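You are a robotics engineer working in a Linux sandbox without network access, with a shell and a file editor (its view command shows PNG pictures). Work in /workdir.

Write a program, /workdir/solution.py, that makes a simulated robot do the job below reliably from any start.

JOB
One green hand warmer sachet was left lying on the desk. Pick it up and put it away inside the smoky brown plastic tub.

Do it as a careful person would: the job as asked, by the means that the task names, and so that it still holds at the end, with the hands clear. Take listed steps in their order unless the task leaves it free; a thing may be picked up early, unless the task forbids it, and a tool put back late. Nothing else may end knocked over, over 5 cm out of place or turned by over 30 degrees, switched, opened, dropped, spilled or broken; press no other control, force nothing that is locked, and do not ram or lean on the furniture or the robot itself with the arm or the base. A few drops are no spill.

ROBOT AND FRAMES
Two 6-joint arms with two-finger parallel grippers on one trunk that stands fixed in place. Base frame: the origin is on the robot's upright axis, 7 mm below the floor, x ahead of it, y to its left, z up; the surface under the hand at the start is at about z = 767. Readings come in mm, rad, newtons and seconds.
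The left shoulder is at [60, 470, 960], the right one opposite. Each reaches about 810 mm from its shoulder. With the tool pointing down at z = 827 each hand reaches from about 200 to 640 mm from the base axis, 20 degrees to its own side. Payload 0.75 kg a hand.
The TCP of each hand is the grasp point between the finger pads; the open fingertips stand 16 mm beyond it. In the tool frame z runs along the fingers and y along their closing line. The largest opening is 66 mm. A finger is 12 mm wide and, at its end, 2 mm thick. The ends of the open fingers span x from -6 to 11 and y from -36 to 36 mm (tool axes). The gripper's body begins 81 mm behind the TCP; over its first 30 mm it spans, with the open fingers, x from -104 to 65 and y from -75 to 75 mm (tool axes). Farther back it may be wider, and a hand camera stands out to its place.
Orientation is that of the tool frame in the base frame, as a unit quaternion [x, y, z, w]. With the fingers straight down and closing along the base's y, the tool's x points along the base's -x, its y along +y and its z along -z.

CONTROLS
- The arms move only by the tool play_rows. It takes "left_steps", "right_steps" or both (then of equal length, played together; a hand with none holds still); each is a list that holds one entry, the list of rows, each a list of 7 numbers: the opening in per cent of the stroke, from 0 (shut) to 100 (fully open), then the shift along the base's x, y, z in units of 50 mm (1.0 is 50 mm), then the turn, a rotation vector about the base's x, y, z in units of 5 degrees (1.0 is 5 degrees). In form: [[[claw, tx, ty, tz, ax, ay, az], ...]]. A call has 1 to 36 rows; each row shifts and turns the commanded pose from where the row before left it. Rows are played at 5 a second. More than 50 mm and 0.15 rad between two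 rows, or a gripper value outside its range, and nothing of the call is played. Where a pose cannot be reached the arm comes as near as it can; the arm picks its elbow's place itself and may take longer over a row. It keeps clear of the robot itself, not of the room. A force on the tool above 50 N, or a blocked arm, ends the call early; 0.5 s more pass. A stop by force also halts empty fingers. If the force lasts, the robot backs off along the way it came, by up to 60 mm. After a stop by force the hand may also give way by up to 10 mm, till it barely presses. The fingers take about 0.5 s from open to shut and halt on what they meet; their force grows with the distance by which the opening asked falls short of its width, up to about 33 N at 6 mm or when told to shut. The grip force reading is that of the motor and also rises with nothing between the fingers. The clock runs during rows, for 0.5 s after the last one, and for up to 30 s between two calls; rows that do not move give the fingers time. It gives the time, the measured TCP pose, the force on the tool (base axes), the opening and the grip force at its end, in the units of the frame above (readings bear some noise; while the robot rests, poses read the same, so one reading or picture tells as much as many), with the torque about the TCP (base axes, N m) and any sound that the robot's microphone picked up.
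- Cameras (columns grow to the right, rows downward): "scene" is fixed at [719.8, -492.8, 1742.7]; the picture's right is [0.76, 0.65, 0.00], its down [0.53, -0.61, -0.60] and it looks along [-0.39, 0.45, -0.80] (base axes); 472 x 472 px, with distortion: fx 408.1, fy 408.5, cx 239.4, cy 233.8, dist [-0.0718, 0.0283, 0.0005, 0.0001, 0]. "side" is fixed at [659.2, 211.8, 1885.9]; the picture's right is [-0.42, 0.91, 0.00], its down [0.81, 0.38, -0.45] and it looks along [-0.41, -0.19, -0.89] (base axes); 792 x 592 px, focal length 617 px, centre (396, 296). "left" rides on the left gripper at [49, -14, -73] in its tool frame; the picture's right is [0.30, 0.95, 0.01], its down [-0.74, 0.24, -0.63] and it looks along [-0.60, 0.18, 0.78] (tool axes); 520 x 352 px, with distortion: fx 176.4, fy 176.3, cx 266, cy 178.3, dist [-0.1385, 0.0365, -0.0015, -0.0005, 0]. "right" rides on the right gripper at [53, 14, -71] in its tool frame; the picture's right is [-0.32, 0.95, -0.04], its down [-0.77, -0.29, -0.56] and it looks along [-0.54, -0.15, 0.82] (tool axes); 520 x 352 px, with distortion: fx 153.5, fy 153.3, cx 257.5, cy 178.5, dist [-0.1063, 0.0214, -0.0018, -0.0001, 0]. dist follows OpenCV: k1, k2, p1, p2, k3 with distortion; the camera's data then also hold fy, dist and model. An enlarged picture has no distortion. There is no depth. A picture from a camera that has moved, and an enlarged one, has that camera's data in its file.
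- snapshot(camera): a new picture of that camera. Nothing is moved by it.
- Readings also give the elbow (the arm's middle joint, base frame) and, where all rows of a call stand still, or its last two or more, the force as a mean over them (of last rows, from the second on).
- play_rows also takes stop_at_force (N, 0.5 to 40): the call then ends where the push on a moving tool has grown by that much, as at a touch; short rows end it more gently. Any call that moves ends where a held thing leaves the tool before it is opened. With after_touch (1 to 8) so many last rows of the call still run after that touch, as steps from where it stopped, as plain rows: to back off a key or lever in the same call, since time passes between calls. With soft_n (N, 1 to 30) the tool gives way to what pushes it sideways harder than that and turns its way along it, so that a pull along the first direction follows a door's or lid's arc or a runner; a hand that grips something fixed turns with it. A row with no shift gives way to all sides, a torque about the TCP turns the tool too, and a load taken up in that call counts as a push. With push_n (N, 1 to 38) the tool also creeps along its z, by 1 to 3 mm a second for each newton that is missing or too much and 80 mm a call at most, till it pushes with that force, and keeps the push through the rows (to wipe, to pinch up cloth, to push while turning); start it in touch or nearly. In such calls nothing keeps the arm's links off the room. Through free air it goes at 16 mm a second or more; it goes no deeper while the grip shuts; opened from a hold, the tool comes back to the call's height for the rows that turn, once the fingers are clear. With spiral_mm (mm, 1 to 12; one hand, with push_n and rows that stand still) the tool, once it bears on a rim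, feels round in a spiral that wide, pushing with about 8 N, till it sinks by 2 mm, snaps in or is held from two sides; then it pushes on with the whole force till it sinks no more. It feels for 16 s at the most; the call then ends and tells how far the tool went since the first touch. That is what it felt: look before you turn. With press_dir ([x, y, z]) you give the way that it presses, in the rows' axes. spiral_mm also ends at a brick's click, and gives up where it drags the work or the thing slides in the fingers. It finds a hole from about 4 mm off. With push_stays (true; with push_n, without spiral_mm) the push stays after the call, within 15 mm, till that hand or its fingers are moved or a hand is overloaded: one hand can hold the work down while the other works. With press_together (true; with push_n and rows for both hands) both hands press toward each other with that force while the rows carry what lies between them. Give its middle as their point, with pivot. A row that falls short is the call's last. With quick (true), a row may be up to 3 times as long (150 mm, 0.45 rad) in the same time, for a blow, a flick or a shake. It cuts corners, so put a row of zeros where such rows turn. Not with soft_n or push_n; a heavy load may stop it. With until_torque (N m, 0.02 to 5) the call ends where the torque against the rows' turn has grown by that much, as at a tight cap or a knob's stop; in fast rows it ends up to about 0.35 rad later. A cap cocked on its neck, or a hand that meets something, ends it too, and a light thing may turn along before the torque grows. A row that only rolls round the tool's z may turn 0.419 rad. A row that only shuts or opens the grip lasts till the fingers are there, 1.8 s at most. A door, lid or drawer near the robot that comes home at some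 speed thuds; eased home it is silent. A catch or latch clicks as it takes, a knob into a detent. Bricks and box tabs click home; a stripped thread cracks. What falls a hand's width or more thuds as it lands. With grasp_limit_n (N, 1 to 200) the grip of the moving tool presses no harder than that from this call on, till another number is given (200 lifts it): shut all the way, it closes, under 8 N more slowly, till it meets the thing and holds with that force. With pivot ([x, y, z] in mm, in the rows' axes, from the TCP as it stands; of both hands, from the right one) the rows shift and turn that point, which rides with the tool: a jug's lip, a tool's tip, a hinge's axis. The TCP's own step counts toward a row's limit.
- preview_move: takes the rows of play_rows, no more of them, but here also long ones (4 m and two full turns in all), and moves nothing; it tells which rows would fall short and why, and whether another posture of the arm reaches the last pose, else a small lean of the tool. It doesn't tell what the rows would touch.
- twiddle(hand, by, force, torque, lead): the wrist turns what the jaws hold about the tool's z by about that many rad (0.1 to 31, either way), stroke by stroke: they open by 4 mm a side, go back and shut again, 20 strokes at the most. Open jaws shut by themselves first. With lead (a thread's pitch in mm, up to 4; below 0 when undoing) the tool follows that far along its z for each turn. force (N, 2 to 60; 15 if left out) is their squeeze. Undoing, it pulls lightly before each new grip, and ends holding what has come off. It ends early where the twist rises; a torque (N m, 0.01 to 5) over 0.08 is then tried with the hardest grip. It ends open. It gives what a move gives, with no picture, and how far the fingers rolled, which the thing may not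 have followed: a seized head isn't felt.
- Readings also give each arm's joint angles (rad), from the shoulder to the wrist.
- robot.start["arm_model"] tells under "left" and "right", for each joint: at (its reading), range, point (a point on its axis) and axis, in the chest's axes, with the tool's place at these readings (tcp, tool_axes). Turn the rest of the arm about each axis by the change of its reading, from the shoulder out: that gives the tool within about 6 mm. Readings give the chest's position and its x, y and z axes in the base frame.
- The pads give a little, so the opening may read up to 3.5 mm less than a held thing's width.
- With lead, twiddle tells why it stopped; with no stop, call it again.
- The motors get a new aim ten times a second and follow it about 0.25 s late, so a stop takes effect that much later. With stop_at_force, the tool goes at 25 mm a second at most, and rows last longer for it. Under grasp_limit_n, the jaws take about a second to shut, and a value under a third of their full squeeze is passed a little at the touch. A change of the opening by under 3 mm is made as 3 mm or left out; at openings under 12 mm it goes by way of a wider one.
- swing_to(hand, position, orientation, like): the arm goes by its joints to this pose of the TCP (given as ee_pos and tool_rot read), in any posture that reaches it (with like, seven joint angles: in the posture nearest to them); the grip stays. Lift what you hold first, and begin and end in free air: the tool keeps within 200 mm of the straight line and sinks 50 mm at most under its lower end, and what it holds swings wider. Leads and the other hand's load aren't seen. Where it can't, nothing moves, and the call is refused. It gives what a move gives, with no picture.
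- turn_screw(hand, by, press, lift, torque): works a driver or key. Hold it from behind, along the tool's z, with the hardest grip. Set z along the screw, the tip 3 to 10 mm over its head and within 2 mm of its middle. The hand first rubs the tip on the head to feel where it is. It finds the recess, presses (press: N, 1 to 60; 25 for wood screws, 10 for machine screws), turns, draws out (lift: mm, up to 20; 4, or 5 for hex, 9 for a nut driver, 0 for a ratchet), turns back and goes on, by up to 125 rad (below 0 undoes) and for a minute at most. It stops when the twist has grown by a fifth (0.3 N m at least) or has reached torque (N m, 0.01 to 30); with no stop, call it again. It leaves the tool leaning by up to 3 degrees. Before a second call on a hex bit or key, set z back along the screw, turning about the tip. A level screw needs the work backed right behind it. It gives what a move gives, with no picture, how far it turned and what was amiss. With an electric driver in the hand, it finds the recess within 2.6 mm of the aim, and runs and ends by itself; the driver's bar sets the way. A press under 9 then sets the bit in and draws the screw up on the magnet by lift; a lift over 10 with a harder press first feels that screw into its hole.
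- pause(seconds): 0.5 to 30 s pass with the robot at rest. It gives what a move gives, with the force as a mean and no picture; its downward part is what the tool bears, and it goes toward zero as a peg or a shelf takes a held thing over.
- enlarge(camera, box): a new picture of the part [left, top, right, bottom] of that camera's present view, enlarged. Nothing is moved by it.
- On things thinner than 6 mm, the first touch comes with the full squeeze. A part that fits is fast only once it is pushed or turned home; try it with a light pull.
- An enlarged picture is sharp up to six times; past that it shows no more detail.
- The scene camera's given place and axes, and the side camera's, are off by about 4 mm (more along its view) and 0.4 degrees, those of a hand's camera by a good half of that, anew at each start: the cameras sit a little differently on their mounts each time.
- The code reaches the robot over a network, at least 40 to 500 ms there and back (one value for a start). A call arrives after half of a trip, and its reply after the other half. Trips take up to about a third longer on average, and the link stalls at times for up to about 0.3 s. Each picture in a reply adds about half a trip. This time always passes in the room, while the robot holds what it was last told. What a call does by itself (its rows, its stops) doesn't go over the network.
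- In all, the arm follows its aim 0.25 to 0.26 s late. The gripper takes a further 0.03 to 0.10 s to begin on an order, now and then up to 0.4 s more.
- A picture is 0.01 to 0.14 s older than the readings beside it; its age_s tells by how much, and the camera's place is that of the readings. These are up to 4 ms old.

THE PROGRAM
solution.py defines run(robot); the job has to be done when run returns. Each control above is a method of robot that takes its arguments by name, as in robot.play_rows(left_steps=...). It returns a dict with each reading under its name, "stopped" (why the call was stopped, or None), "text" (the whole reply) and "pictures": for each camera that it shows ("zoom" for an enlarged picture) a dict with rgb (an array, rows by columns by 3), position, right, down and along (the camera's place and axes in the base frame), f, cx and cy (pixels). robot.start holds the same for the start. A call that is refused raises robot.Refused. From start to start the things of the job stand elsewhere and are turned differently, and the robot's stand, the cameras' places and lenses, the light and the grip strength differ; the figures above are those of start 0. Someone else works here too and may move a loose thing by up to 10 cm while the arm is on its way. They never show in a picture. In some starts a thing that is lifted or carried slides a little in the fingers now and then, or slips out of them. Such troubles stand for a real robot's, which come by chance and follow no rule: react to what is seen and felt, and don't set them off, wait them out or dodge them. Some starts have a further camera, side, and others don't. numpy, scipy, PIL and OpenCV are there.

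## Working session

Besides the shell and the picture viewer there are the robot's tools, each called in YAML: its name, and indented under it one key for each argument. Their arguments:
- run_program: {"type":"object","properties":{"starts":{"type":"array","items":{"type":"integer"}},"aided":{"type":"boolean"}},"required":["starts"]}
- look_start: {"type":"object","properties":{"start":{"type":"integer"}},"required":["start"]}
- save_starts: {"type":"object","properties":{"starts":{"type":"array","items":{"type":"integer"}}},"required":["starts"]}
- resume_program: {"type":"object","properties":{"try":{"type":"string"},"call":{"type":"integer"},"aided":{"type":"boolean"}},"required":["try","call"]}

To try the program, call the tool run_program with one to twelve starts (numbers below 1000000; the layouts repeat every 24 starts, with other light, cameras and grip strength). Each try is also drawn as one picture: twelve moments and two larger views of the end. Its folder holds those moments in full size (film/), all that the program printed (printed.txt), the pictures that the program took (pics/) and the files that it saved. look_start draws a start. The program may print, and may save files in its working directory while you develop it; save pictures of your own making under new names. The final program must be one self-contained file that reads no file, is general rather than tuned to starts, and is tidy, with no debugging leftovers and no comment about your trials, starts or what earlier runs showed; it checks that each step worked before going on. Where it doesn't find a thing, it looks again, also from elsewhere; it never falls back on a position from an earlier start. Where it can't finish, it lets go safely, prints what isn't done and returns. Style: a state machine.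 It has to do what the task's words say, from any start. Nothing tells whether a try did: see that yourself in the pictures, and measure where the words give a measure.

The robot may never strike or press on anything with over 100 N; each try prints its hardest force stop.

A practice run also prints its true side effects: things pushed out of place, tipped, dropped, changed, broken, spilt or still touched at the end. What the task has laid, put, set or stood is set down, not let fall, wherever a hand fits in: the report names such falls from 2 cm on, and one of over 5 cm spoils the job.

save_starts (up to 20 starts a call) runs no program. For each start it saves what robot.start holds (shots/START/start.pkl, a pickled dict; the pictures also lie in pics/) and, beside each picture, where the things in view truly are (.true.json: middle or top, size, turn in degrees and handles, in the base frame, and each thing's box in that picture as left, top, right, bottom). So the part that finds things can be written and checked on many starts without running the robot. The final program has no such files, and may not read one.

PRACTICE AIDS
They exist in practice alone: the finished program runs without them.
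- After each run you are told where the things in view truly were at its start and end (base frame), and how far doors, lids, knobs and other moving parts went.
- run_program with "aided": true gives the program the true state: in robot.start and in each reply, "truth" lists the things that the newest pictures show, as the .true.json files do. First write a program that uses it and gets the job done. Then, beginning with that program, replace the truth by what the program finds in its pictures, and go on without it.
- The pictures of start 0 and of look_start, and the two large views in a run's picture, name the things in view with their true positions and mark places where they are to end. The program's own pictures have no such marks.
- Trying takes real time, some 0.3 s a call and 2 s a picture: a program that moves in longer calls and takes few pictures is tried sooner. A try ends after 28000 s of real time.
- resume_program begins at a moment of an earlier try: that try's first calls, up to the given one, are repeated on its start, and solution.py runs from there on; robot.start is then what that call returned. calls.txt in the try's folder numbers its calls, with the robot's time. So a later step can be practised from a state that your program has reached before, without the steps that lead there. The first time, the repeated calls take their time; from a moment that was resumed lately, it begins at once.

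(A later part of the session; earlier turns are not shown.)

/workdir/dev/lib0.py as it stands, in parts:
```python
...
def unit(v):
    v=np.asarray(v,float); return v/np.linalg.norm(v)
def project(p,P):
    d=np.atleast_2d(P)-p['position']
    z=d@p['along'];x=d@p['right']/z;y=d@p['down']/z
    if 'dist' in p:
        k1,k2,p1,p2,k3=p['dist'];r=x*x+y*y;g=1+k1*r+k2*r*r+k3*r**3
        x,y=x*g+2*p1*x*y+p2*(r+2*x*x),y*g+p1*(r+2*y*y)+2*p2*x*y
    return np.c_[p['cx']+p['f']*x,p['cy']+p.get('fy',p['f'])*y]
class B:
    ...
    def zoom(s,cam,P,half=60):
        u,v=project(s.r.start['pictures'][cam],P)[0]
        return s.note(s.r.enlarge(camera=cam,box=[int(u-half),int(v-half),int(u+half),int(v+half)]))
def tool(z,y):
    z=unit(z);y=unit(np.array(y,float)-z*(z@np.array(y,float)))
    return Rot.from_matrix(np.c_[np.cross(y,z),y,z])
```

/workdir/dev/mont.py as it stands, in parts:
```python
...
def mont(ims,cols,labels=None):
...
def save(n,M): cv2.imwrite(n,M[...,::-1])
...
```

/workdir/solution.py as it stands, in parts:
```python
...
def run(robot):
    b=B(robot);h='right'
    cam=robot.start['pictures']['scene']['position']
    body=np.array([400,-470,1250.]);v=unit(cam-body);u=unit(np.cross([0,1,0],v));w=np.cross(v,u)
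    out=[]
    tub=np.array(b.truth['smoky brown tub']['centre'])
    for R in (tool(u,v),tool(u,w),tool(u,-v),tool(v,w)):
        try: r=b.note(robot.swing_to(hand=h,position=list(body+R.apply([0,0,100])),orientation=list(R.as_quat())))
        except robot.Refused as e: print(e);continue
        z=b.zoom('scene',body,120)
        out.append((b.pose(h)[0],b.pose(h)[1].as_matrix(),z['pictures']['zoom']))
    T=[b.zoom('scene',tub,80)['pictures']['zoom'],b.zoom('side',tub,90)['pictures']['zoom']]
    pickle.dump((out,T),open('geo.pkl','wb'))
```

View /workdir/dev/m.png

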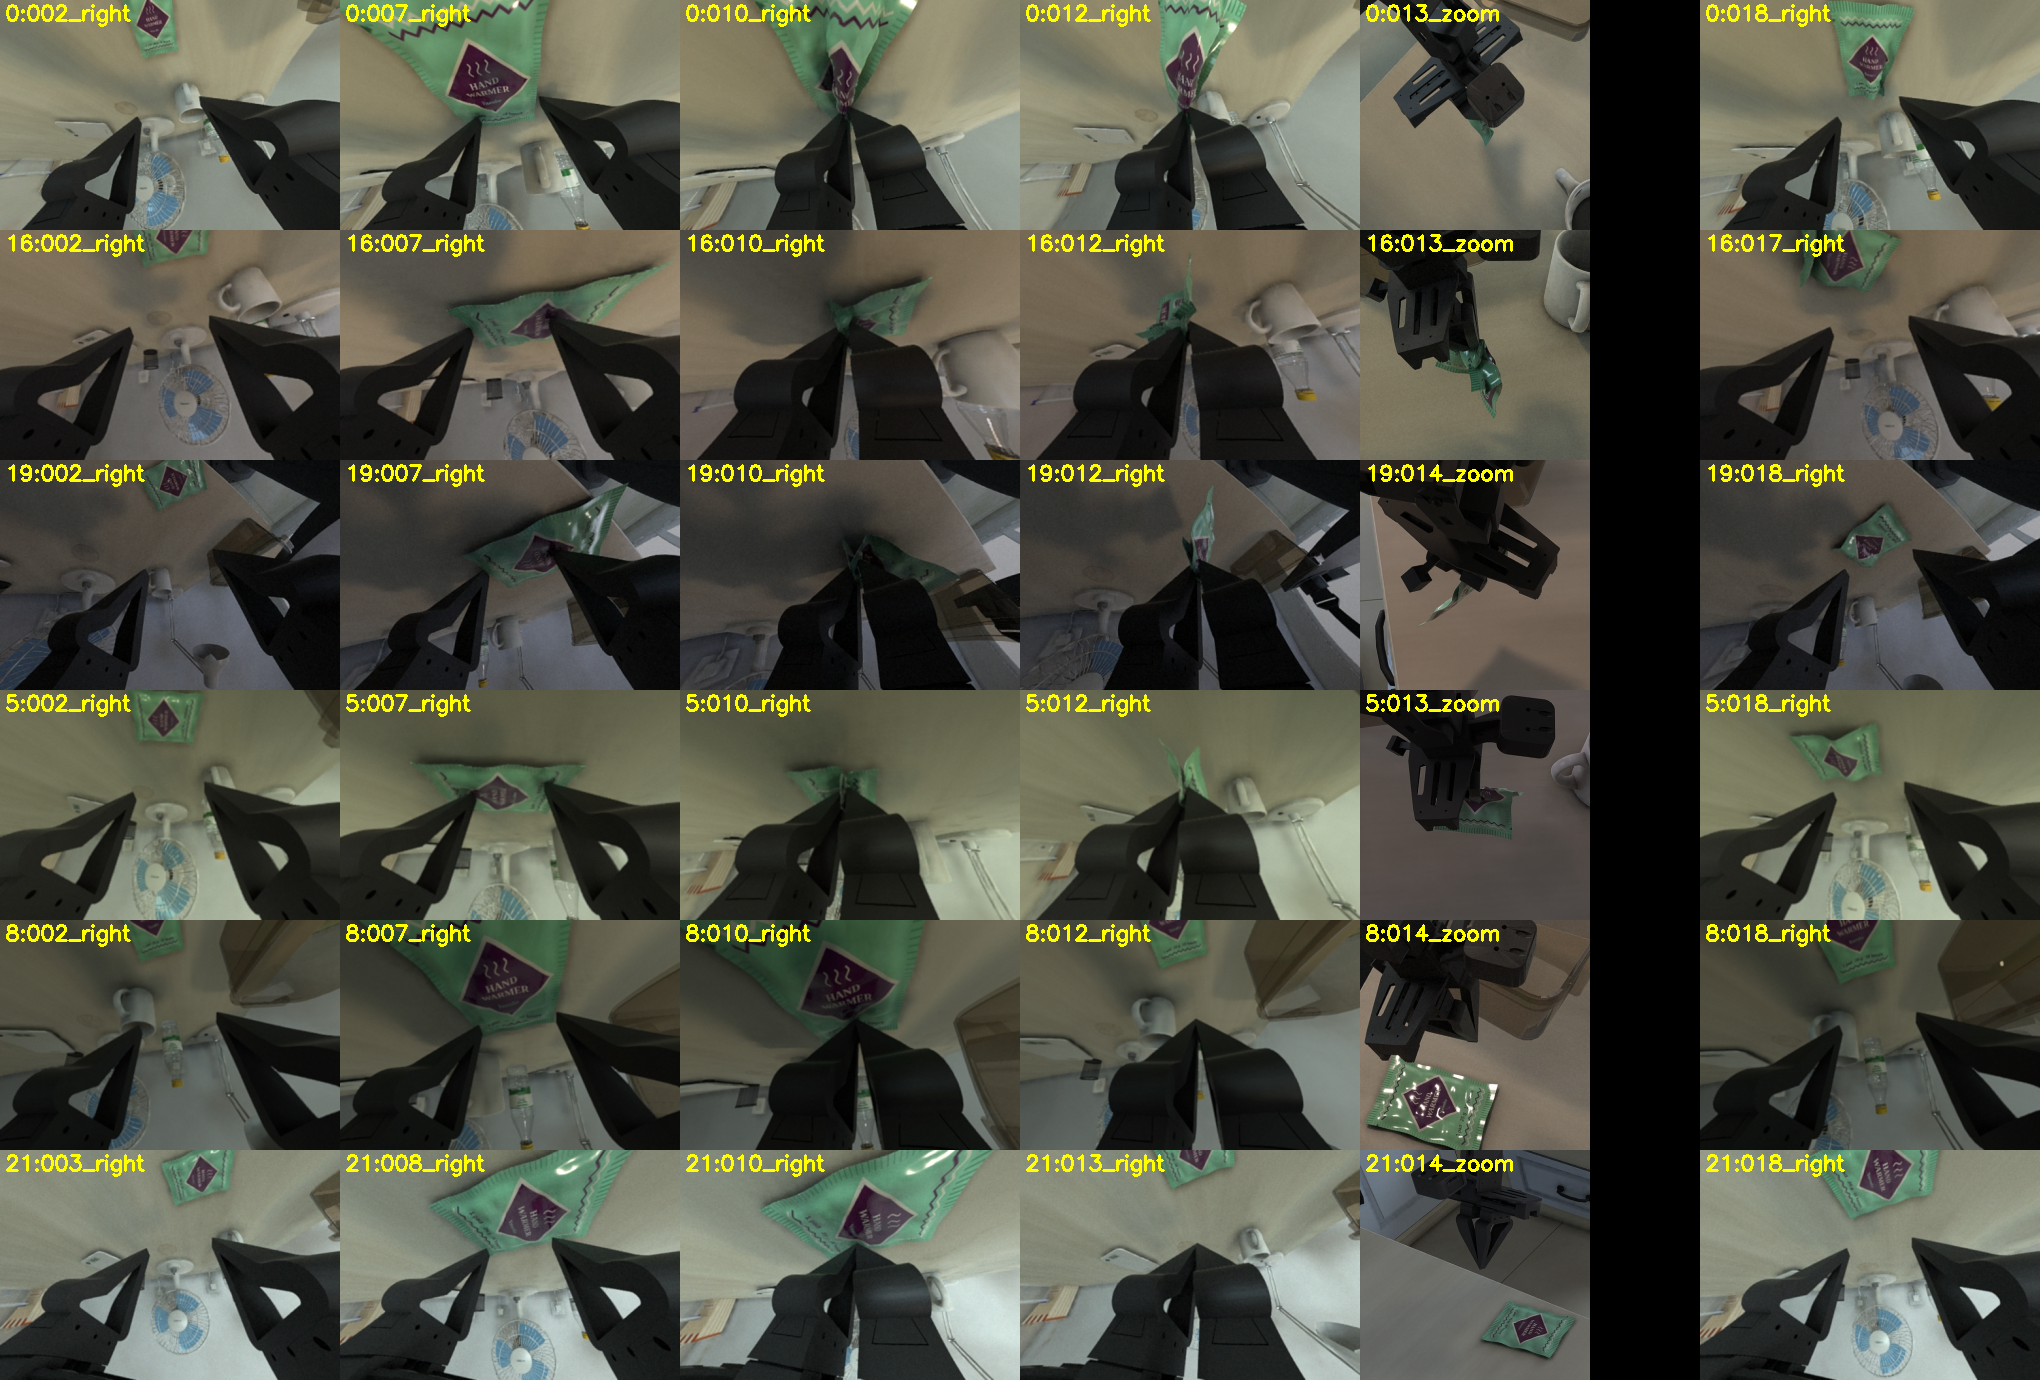

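```bash
cd /workdir; sed -i 's/box=\[int(u-half),int(v-half),int(u+half),int(v+half)\]/box=[int(x) for x in np.clip([u-half,v-half,u+half,v+half],0,list(s.r.start["pictures"][cam]["rgb"].shape[1::-1])*2)]/' dev/lib0.py solution.py; sed -i 's/400,-470,1250\./470,-370,1030./; s/body,120/body,115/' solution.py
```

```text
(no output)
```

run_program:
  starts: [0]
  aided: true

```text
start 0: the program ran to its end; ended at 10 s after 9 calls; force stops 0; side effects: none; picture: runs/006_start0/film.png
truly, at the start (base frame, mm): hand warmer sachet middle [446.0, -417.0, 771.0], turned 78.0 degrees; smoky brown tub middle [368.0, -215.0, 828.0], turned -160.0 degrees
truly, at the end (base frame, mm): hand warmer sachet middle [446.0, -417.0, 771.0], turned 78.0 degrees; smoky brown tub middle [368.0, -215.0, 828.0], turned -160.0 degrees; mug middle [633.0, -405.0, 815.0], turned 175.0 degrees; lid middle [782.0, -346.0, 977.0], turned -47.0 degrees; water bottle middle [782.0, -346.0, 874.0], turned -47.0 degrees; desk lamp middle [754.0, -192.0, 995.0], turned -86.0 degrees; desk fan vanes middle [785.0, -621.0, 1032.0], turned to 0.0 degrees (shut 0.0, open 180.0); desk lamp switch middle [829.0, -234.0, 789.0], slid to -0.0 (shut 0.0, open 2.0); side unit top drawer middle [485.0, -360.0, 626.0], slid to 0.0 (shut 0.0, open 360.0); desk fan speed dial middle [757.0, -623.0, 814.0], turned to 0.0 degrees (shut 0.0, open 120.0); desk fan middle [827.0, -618.0, 967.0], turned -86.0 degrees; desk lamp cord middle [933.0, -346.0, 784.0]; desk lamp plug middle [983.0, -387.0, 877.0], turned -86.0 degrees
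truly, parts that move: desk fan vanes turns from 0 (shut) to 180 (open) degrees: 0 at the start, 0 to 0 on the way, 0 at the end; desk lamp switch slides from 0 (shut) to 2 (open) mm: -0 at the start, -0 to -0 on the way, -0 at the end; side unit top drawer slides from 0 (shut) to 360 (open) mm: 0 at the start, 0 to 0 on the way, 0 at the end; desk fan speed dial turns from 0 (shut) to 120 (open) degrees: 0 at the start, 0 to 0 on the way, 0 at the end
it found no way there; nothing moved
```

```bash
cd /workdir; rm dev/m.png; python3 - <<'E'
import sys,glob; sys.path.insert(0,'dev')
from lib0 import *; from mont import *
out,T=pickle.load(open(glob.glob('runs/006_start0/**/geo.pkl',recursive=True)[0],'rb'))
ims=[]
for (p,R,pic) in out:
    k=np.argmax(abs(unit(pic['position']-p)@R));a,b,off=[(1,2,0),(0,2,0),(0,1,-81)][k]
    S=2.5
    U,V=np.meshgrid(np.arange(-140,140,1/S),np.arange(-240,40,1/S) if b==2 else np.arange(-140,140,1/S))
    P=p+U.reshape(-1,1)*R[:,a]+V.reshape(-1,1)*R[:,b]+off*R[:,2]
    uv=project(pic,P).astype(np.float32).reshape(*U.shape,2)
    im=cv2.remap(pic['rgb'],uv,None,cv2.INTER_LINEAR)
    im=(255*(im/255.)**.55).astype(np.uint8)
    for k in range(0,280,20):
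        cv2.line(im,(int(k*S),0),(int(k*S),700),(0,200,255),1);cv2.line(im,(0,int(k*S)),(700,int(k*S)),(0,200,255),1)
        cv2.putText(im,str(k-140),(int(k*S)+2,695),0,.4,(255,0,0));cv2.putText(im,str(int(k+V[0,0])),(2,int(k*S)+12),0,.4,(255,0,0))
    ims.append(im)
save('dev/m.png',mont(ims,2))
E
```

```text
(no output)
```

View /workdir/dev/m.png

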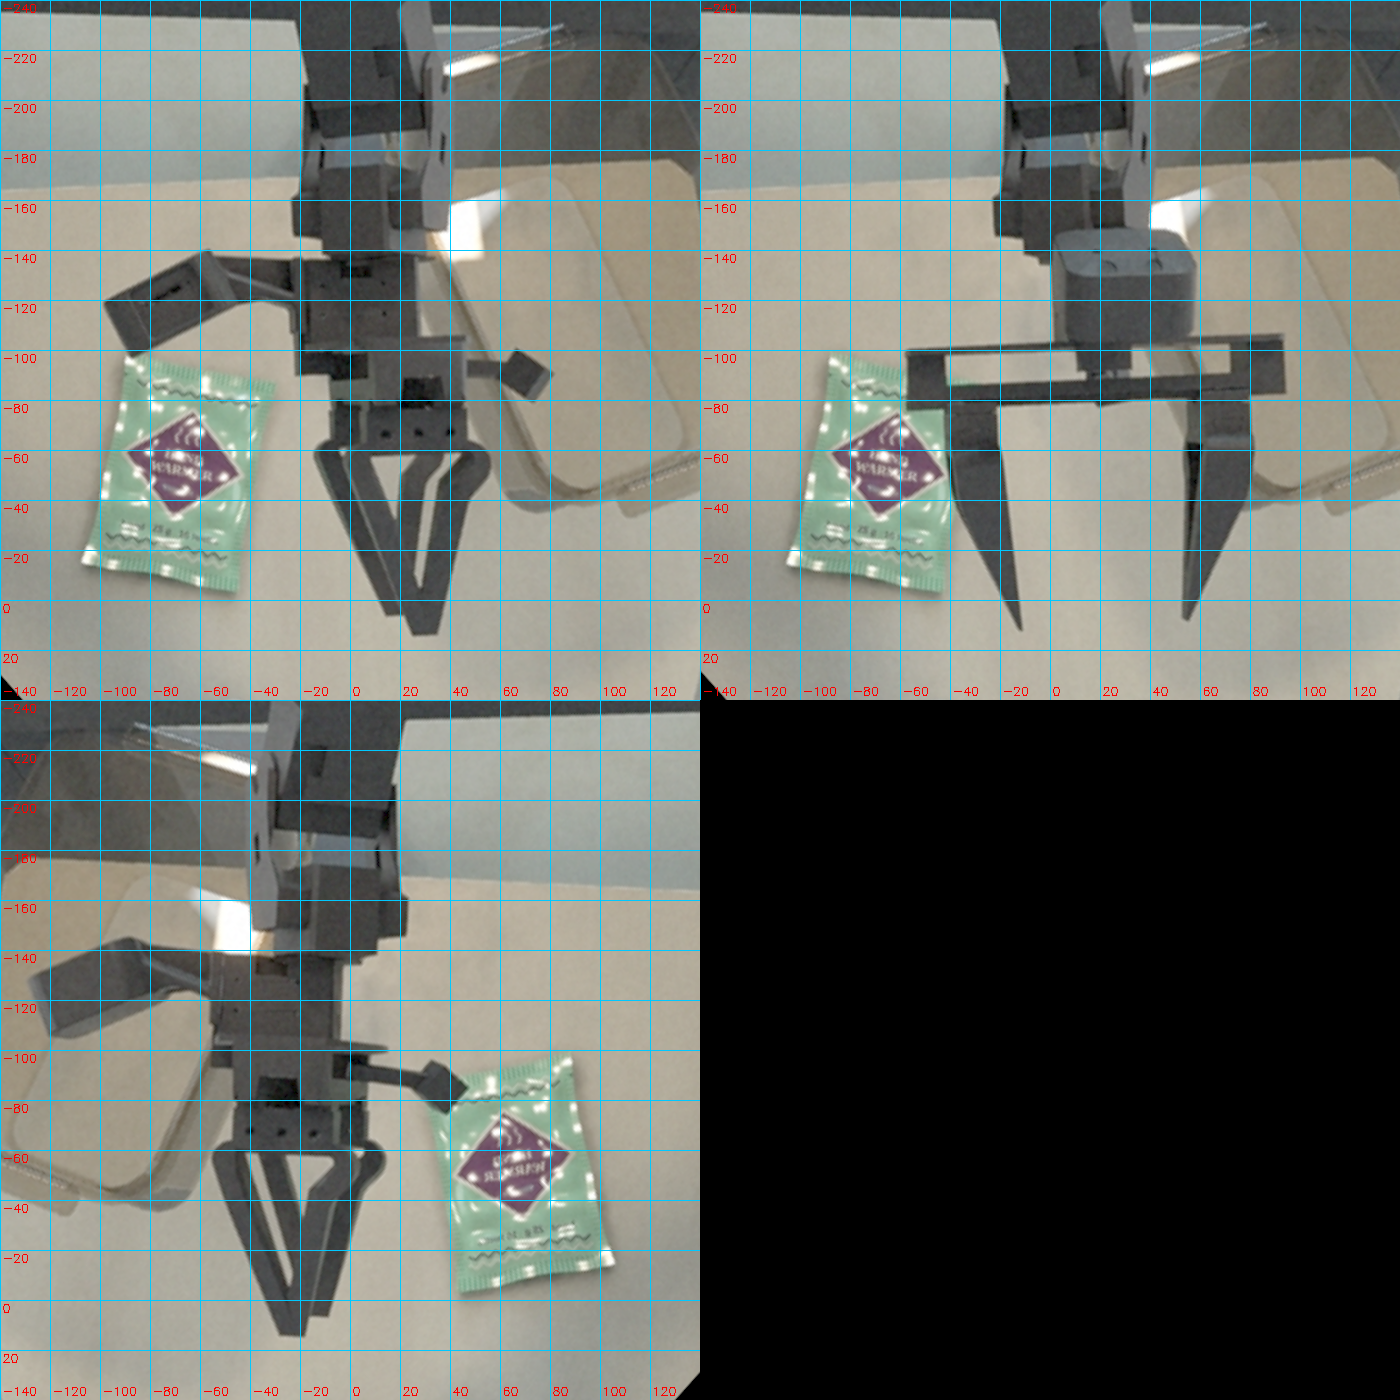

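```bash
cd /workdir; cat > dev/data.py <<'E'
import pickle,json,glob,numpy as np
def load(s):
    d=pickle.load(open(f'/workdir/shots/{s}/start.pkl','rb'));T={}
    for f in glob.glob(f'/workdir/shots/{s}/pics/*.true.json'):
        for t in json.load(open(f))['things']: T[t['name']]=t
    return d,T['hand warmer sachet'],T['smoky brown tub']
def loadpic(f):
    import cv2
    p=json.load(open(f[:-4]+'.json'))
    p={k:(np.array(v,float) if isinstance(v,list) else v) for k,v in p.items()}
    p['rgb']=np.ascontiguousarray(cv2.imread(f)[...,::-1]);return p
E
python3 - <<'E'
import sys,glob; sys.path.insert(0,'dev')
from lib0 import *; from mont import *; from data import *
out,T=pickle.load(open(glob.glob('runs/006_start0/**/geo.pkl',recursive=True)[0],'rb'))
ims=[]
for pic,s in ((T[0],0),(T[1],0),(load(16)[0]['pictures']['side'],16)):
  t=load(s)[2];c=np.array(t['centre']);R=Rot.from_euler('z',t['yaw'],degrees=True).as_matrix()
  for dz in (61,-61):
    S=2.2
    U,V=np.meshgrid(np.arange(-160,160,1/S),np.arange(-100,100,1/S))
    P=c+U.reshape(-1,1)*R[:,0]+V.reshape(-1,1)*R[:,1]+dz*R[:,2]
    uv=project(pic,P).astype(np.float32).reshape(*U.shape,2)
    im=cv2.remap(pic['rgb'],uv,None,cv2.INTER_LINEAR)
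    im=np.clip(im*1.7,0,255).astype(np.uint8)
    for x in range(0,320,20):
      for y in range(0,200,20): cv2.circle(im,(int(x*S),int(y*S)),1,(0,200,255),-1)
      cv2.putText(im,str(x-160),(int(x*S)-8,435),0,.35,(255,0,0));cv2.putText(im,str(x-100),(2,int(x*S)+4),0,.35,(255,0,0))
    ims.append(im)
save('dev/m.png',mont(ims,2))
E
```

```text
(no output)
```

View /workdir/dev/m.png

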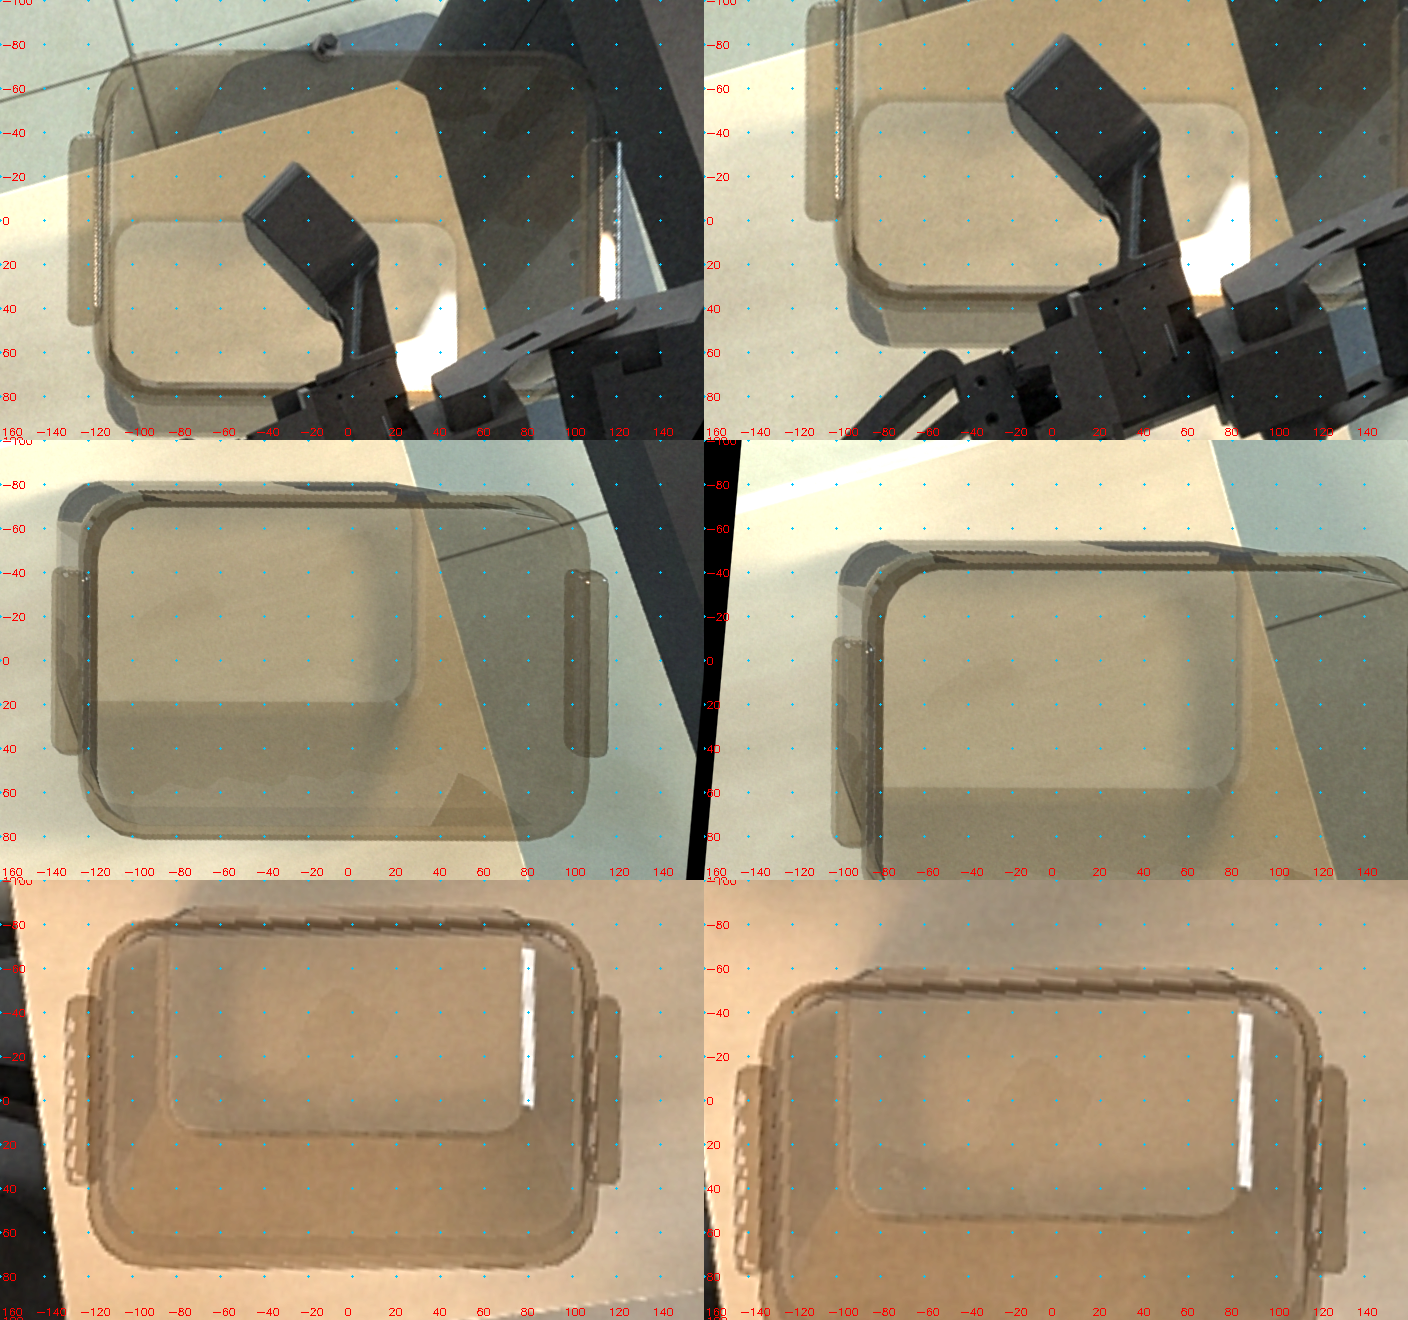

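```bash
cd /workdir; cat > dev/plan0.py <<'E'
import sys; sys.path.insert(0,'dev')
from lib0 import *; from data import *
def seg(a,b,n): return np.linspace(a,b,n)
def hand_points(cam,w):
    P=[]
    for s in(-1,1):
        for x0,x1 in((-6,-30),(11,33)):
            P+=[seg([x0,s*(w/2+2),16],[x1,s*(w/2+27),-55],5),seg([x1,s*(w/2+27),-55],[x1*.85,s*(w/2+27),-78],3)]
        for z in(-80,-102):
            P+=[seg([-25,s*75,z],[28,s*75,z],3),seg([-25,s*75,z],[-35,0,z],4),seg([28,s*75,z],[36,0,z],4)]
        P+=[seg([-96,s*26,-98],[-55,s*26,-118],4),seg([-104,s*26,-118],[-35,s*26,-120],5),seg([28,s*30,-105],[28,s*30,-200],5),seg([-33,s*30,-105],[-28,s*30,-200],5)]
        P+=[cam+np.array([[7,s*8,0],[14,s*8,-12],[-5,s*8,-8],[3,s*8,-21]])]
    return np.vstack(P)
def rr(x,y,a,b,r):
    qx=abs(x)-a+r;qy=abs(y)-b+r
    return np.hypot(np.maximum(qx,0),np.maximum(qy,0))+np.minimum(np.maximum(qx,qy),0)-r
def H(x,y,m):
    d=rr(x,y,110,72,22)+m
    h=np.clip((d+19)/19*122,3,122+m)
    return np.where(rr(x,y,127,78,26)>m,0,h)
for s in range(24):
    d,a,t=load(s);c=np.array(t['centre']);desk=t['foot_top_z'][0];Rt=Rot.from_euler('z',t['yaw'],degrees=True)
    cam=Rot.from_quat(d['right_tool_rot']).inv().apply(d['pictures']['right']['position']-d['right_ee_pos'])
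    P=hand_points(cam,25);S=Rt.inv().apply(np.array([60,-470,960])-[c[0],c[1],desk]);az=np.arctan2(-S[1],-S[0])
    X,Y=[g.ravel() for g in np.meshgrid(np.arange(-60,61,6.),np.arange(-24,25,6.))]
    o=[]
    for m in(8,14):
      best=(1e9,)
      for to in range(0,46,5):
        for ts in range(-20,21,5):
            for roll in range(-120,121,10):
                R=Rot.from_euler('z',az)*Rot.from_rotvec([ts,-to,0],degrees=True)*Rot.from_euler('z',roll,degrees=True)*tool([0,0,-1],[0,1,0])
                Q=R.apply(P-[0,0,16])
                z=(H(X[:,None]+Q[:,0],Y[:,None]+Q[:,1],m)-Q[:,2]).max(1)
                W=np.c_[X,Y,z]+R.apply([0,0,-216])-S
                z=np.where(np.linalg.norm(W,axis=1)<592,z,1e9);k=z.argmin()
                if z[k]<best[0]:best=(round(z[k]),to,ts,roll,int(X[k]),int(Y[k]))
      o.append(best)
    print(s,'cam',cam,'f',d['pictures']['right']['f'],'dist',int(np.hypot(*S[:2])),'az',int(np.degrees(az)),o)
E
python3 dev/plan0.py
```

```text
0 cam [ 53.8  14.2 -70.4] f 153.5 dist 399 az -160 [(3, 0, 0, -120, -18, 12), (4, 0, -5, -110, -18, 24)]
1 cam [ 54.9  12.5 -74.4] f 152.8 dist 706 az 19 [(60, 45, -15, -110, 42, -24), (76, 25, 0, -30, -30, -6)]
2 cam [ 55.5  14.8 -73.2] f 156.8 dist 672 az -162 [(25, 35, 0, 60, -36, -24), (45, 35, -10, -100, -48, 12)]
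3 cam [ 51.    8.7 -71.5] f 131.7 dist 582 az -79 [(3, 0, 0, -20, -18, -12), (4, 5, 0, -10, -12, -24)]
4 cam [ 53.   18.2 -69.7] f 178.4 dist 562 az 84 [(3, 0, 0, 0, -18, 12), (4, 5, 0, 10, -12, 24)]
5 cam [ 48.   15.6 -69.5] f 165.6 dist 568 az -175 [(3, 0, 0, -100, -18, 12), (4, 0, 5, 90, -12, -24)]
6 cam [ 55.8  13.1 -72.3] f 134.9 dist 597 az 11 [(3, 0, 0, -110, -18, -18), (6, 0, 5, 80, -18, 24)]
7 cam [ 51.9  14.4 -74.6] f 169.2 dist 595 az -74 [(4, 5, 0, 0, -12, -18), (9, 5, -10, -20, -30, -24)]
8 cam [ 53.4   9.  -71. ] f 175.4 dist 632 az 23 [(6, 10, 0, -110, 0, -18), (18, 15, -10, -110, 18, -18)]
9 cam [ 45.7  15.8 -72.2] f 178.2 dist 706 az -157 [(58, 35, -20, -30, -12, 24), (73, 25, 5, -30, 30, 6)]
10 cam [ 53.8  12.9 -71.1] f 138.7 dist 665 az -166 [(20, 35, 0, 60, -42, -18), (36, 30, -10, -100, -36, 18)]
11 cam [ 54.1  18.2 -72.6] f 126.3 dist 662 az 25 [(13, 35, 0, 40, 36, 24), (38, 25, 5, -110, 18, 6)]
12 cam [ 50.2  19.5 -74.1] f 168.1 dist 372 az 18 [(3, 0, 0, -120, -18, -18), (4, 0, -5, -110, -12, -24)]
13 cam [ 52.4  13.9 -74. ] f 182.3 dist 581 az -80 [(3, 0, 0, -20, -18, -12), (4, 5, 0, -10, -12, -24)]
14 cam [ 43.2  17.3 -69.3] f 176.5 dist 693 az -170 [(25, 45, 5, 60, -48, -18), (48, 45, 5, 70, -48, -24)]
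15 cam [ 54.7  18.9 -73.6] f 142.8 dist 591 az -87 [(4, 5, 0, 0, -18, -18), (11, 10, 0, -20, -12, -24)]
16 cam [ 50.6  11.1 -72.7] f 181.3 dist 659 az -5 [(14, 30, 15, 80, 36, 24), (27, 30, -5, -80, 36, -24)]
17 cam [ 50.2  11.3 -71.8] f 152.1 dist 626 az 18 [(4, 5, 0, -110, -12, -18), (11, 10, -10, -110, 6, -24)]
18 cam [ 51.8   9.3 -69.9] f 147.3 dist 641 az 178 [(7, 15, 0, 90, -6, -18), (15, 20, 5, 80, -24, -18)]
19 cam [ 53.   15.9 -72. ] f 168.5 dist 644 az -167 [(9, 20, 0, 50, -18, -6), (20, 20, -10, -100, -24, 24)]
20 cam [ 57.3  16.8 -74.7] f 181.5 dist 681 az -164 [(30, 40, 0, 60, -42, -24), (52, 40, -5, -100, -54, 12)]
21 cam [ 46.8  12.7 -70. ] f 147.0 dist 641 az 20 [(8, 15, -5, -100, 12, -18), (14, 25, 5, 50, 30, 24)]
22 cam [ 51.   12.4 -72.5] f 155.3 dist 644 az -75 [(46, 15, 5, -100, -48, -6), (60, 15, 0, -120, -48, -6)]
23 cam [ 51.6  13.3 -68.5] f 157.4 dist 656 az 7 [(11, 25, 5, 70, 24, 18), (31, 30, 5, 80, 36, 24)]
```

```bash
cd /workdir; cat > dev/col.py <<'E'
import sys; sys.path.insert(0,'dev')
from lib0 import *; from data import *; from mont import *
np.set_printoptions(precision=2)
ims=[];rows=[]
for s in range(40):
    d,a,t=load(s)
    for cam in('scene','side','right'):
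        p=d['pictures'][cam];L=np.log(cv2.GaussianBlur(p['rgb'].astype(np.float32),(0,0),1)+6)
        R=Rot.from_euler('z',a['yaw'],degrees=True)
        def samp(Q):
            uv=project(p,R.apply(Q)+a['centre']).astype(np.float32)
            v=cv2.remap(L,uv[None],None,1)[0];return np.median(np.c_[v[:,1]-v[:,0],v[:,1]-v[:,2],v[:,1]],0)
        if cam!='right':
            g=samp([[x,y,0] for x in(-25,25) for y in(-40,-30,30,40)]);pu=samp([[x,y,0] for x in(-8,0,8) for y in(-8,0,8)]);dk=samp([[x,y,0] for x in(-60,60) for y in(-40,-30,30,40)])
            br=L[...,1]>np.percentile(L[...,1],50);m=np.array([np.median((L[...,1]-L[...,0])[br]),np.median((L[...,1]-L[...,2])[br]),np.median(L[...,1][br])])
            rows.append(np.r_[g-m,pu-m,dk-m,m])
        if (s,cam) in[(2,'scene'),(4,'scene'),(5,'scene'),(23,'scene')]:
            ims+=[np.dstack([np.clip(128+400*(c-np.median(c)),0,255).astype(np.uint8)]*3) for c in(L[...,1]-L[...,0],L[...,0]-L[...,2])]
rows=np.array(rows);print(np.percentile(rows,[0,5,50,95,100],axis=0))
save('dev/m.png',mont(ims[::2]+ims[1::2],4))
E
python3 dev/col.py
```

```text
[[ 0.15  0.04 -0.4  -0.39 -0.35 -1.3  -0.11 -0.03 -0.4  -0.15 -0.05  4.58]
 [ 0.19  0.06 -0.34 -0.32 -0.3  -1.05 -0.09 -0.01 -0.32 -0.09 -0.01  4.62]
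 [ 0.27  0.11 -0.14 -0.23 -0.21 -0.81 -0.04  0.02 -0.16 -0.02  0.09  4.8 ]
 [ 0.35  0.2   0.08 -0.14 -0.13 -0.49 -0.    0.11  0.05  0.07  0.2   4.98]
 [ 0.37  0.24  0.12 -0.13 -0.07 -0.41  0.01  0.19  0.11  0.1   0.26  5.18]]
```

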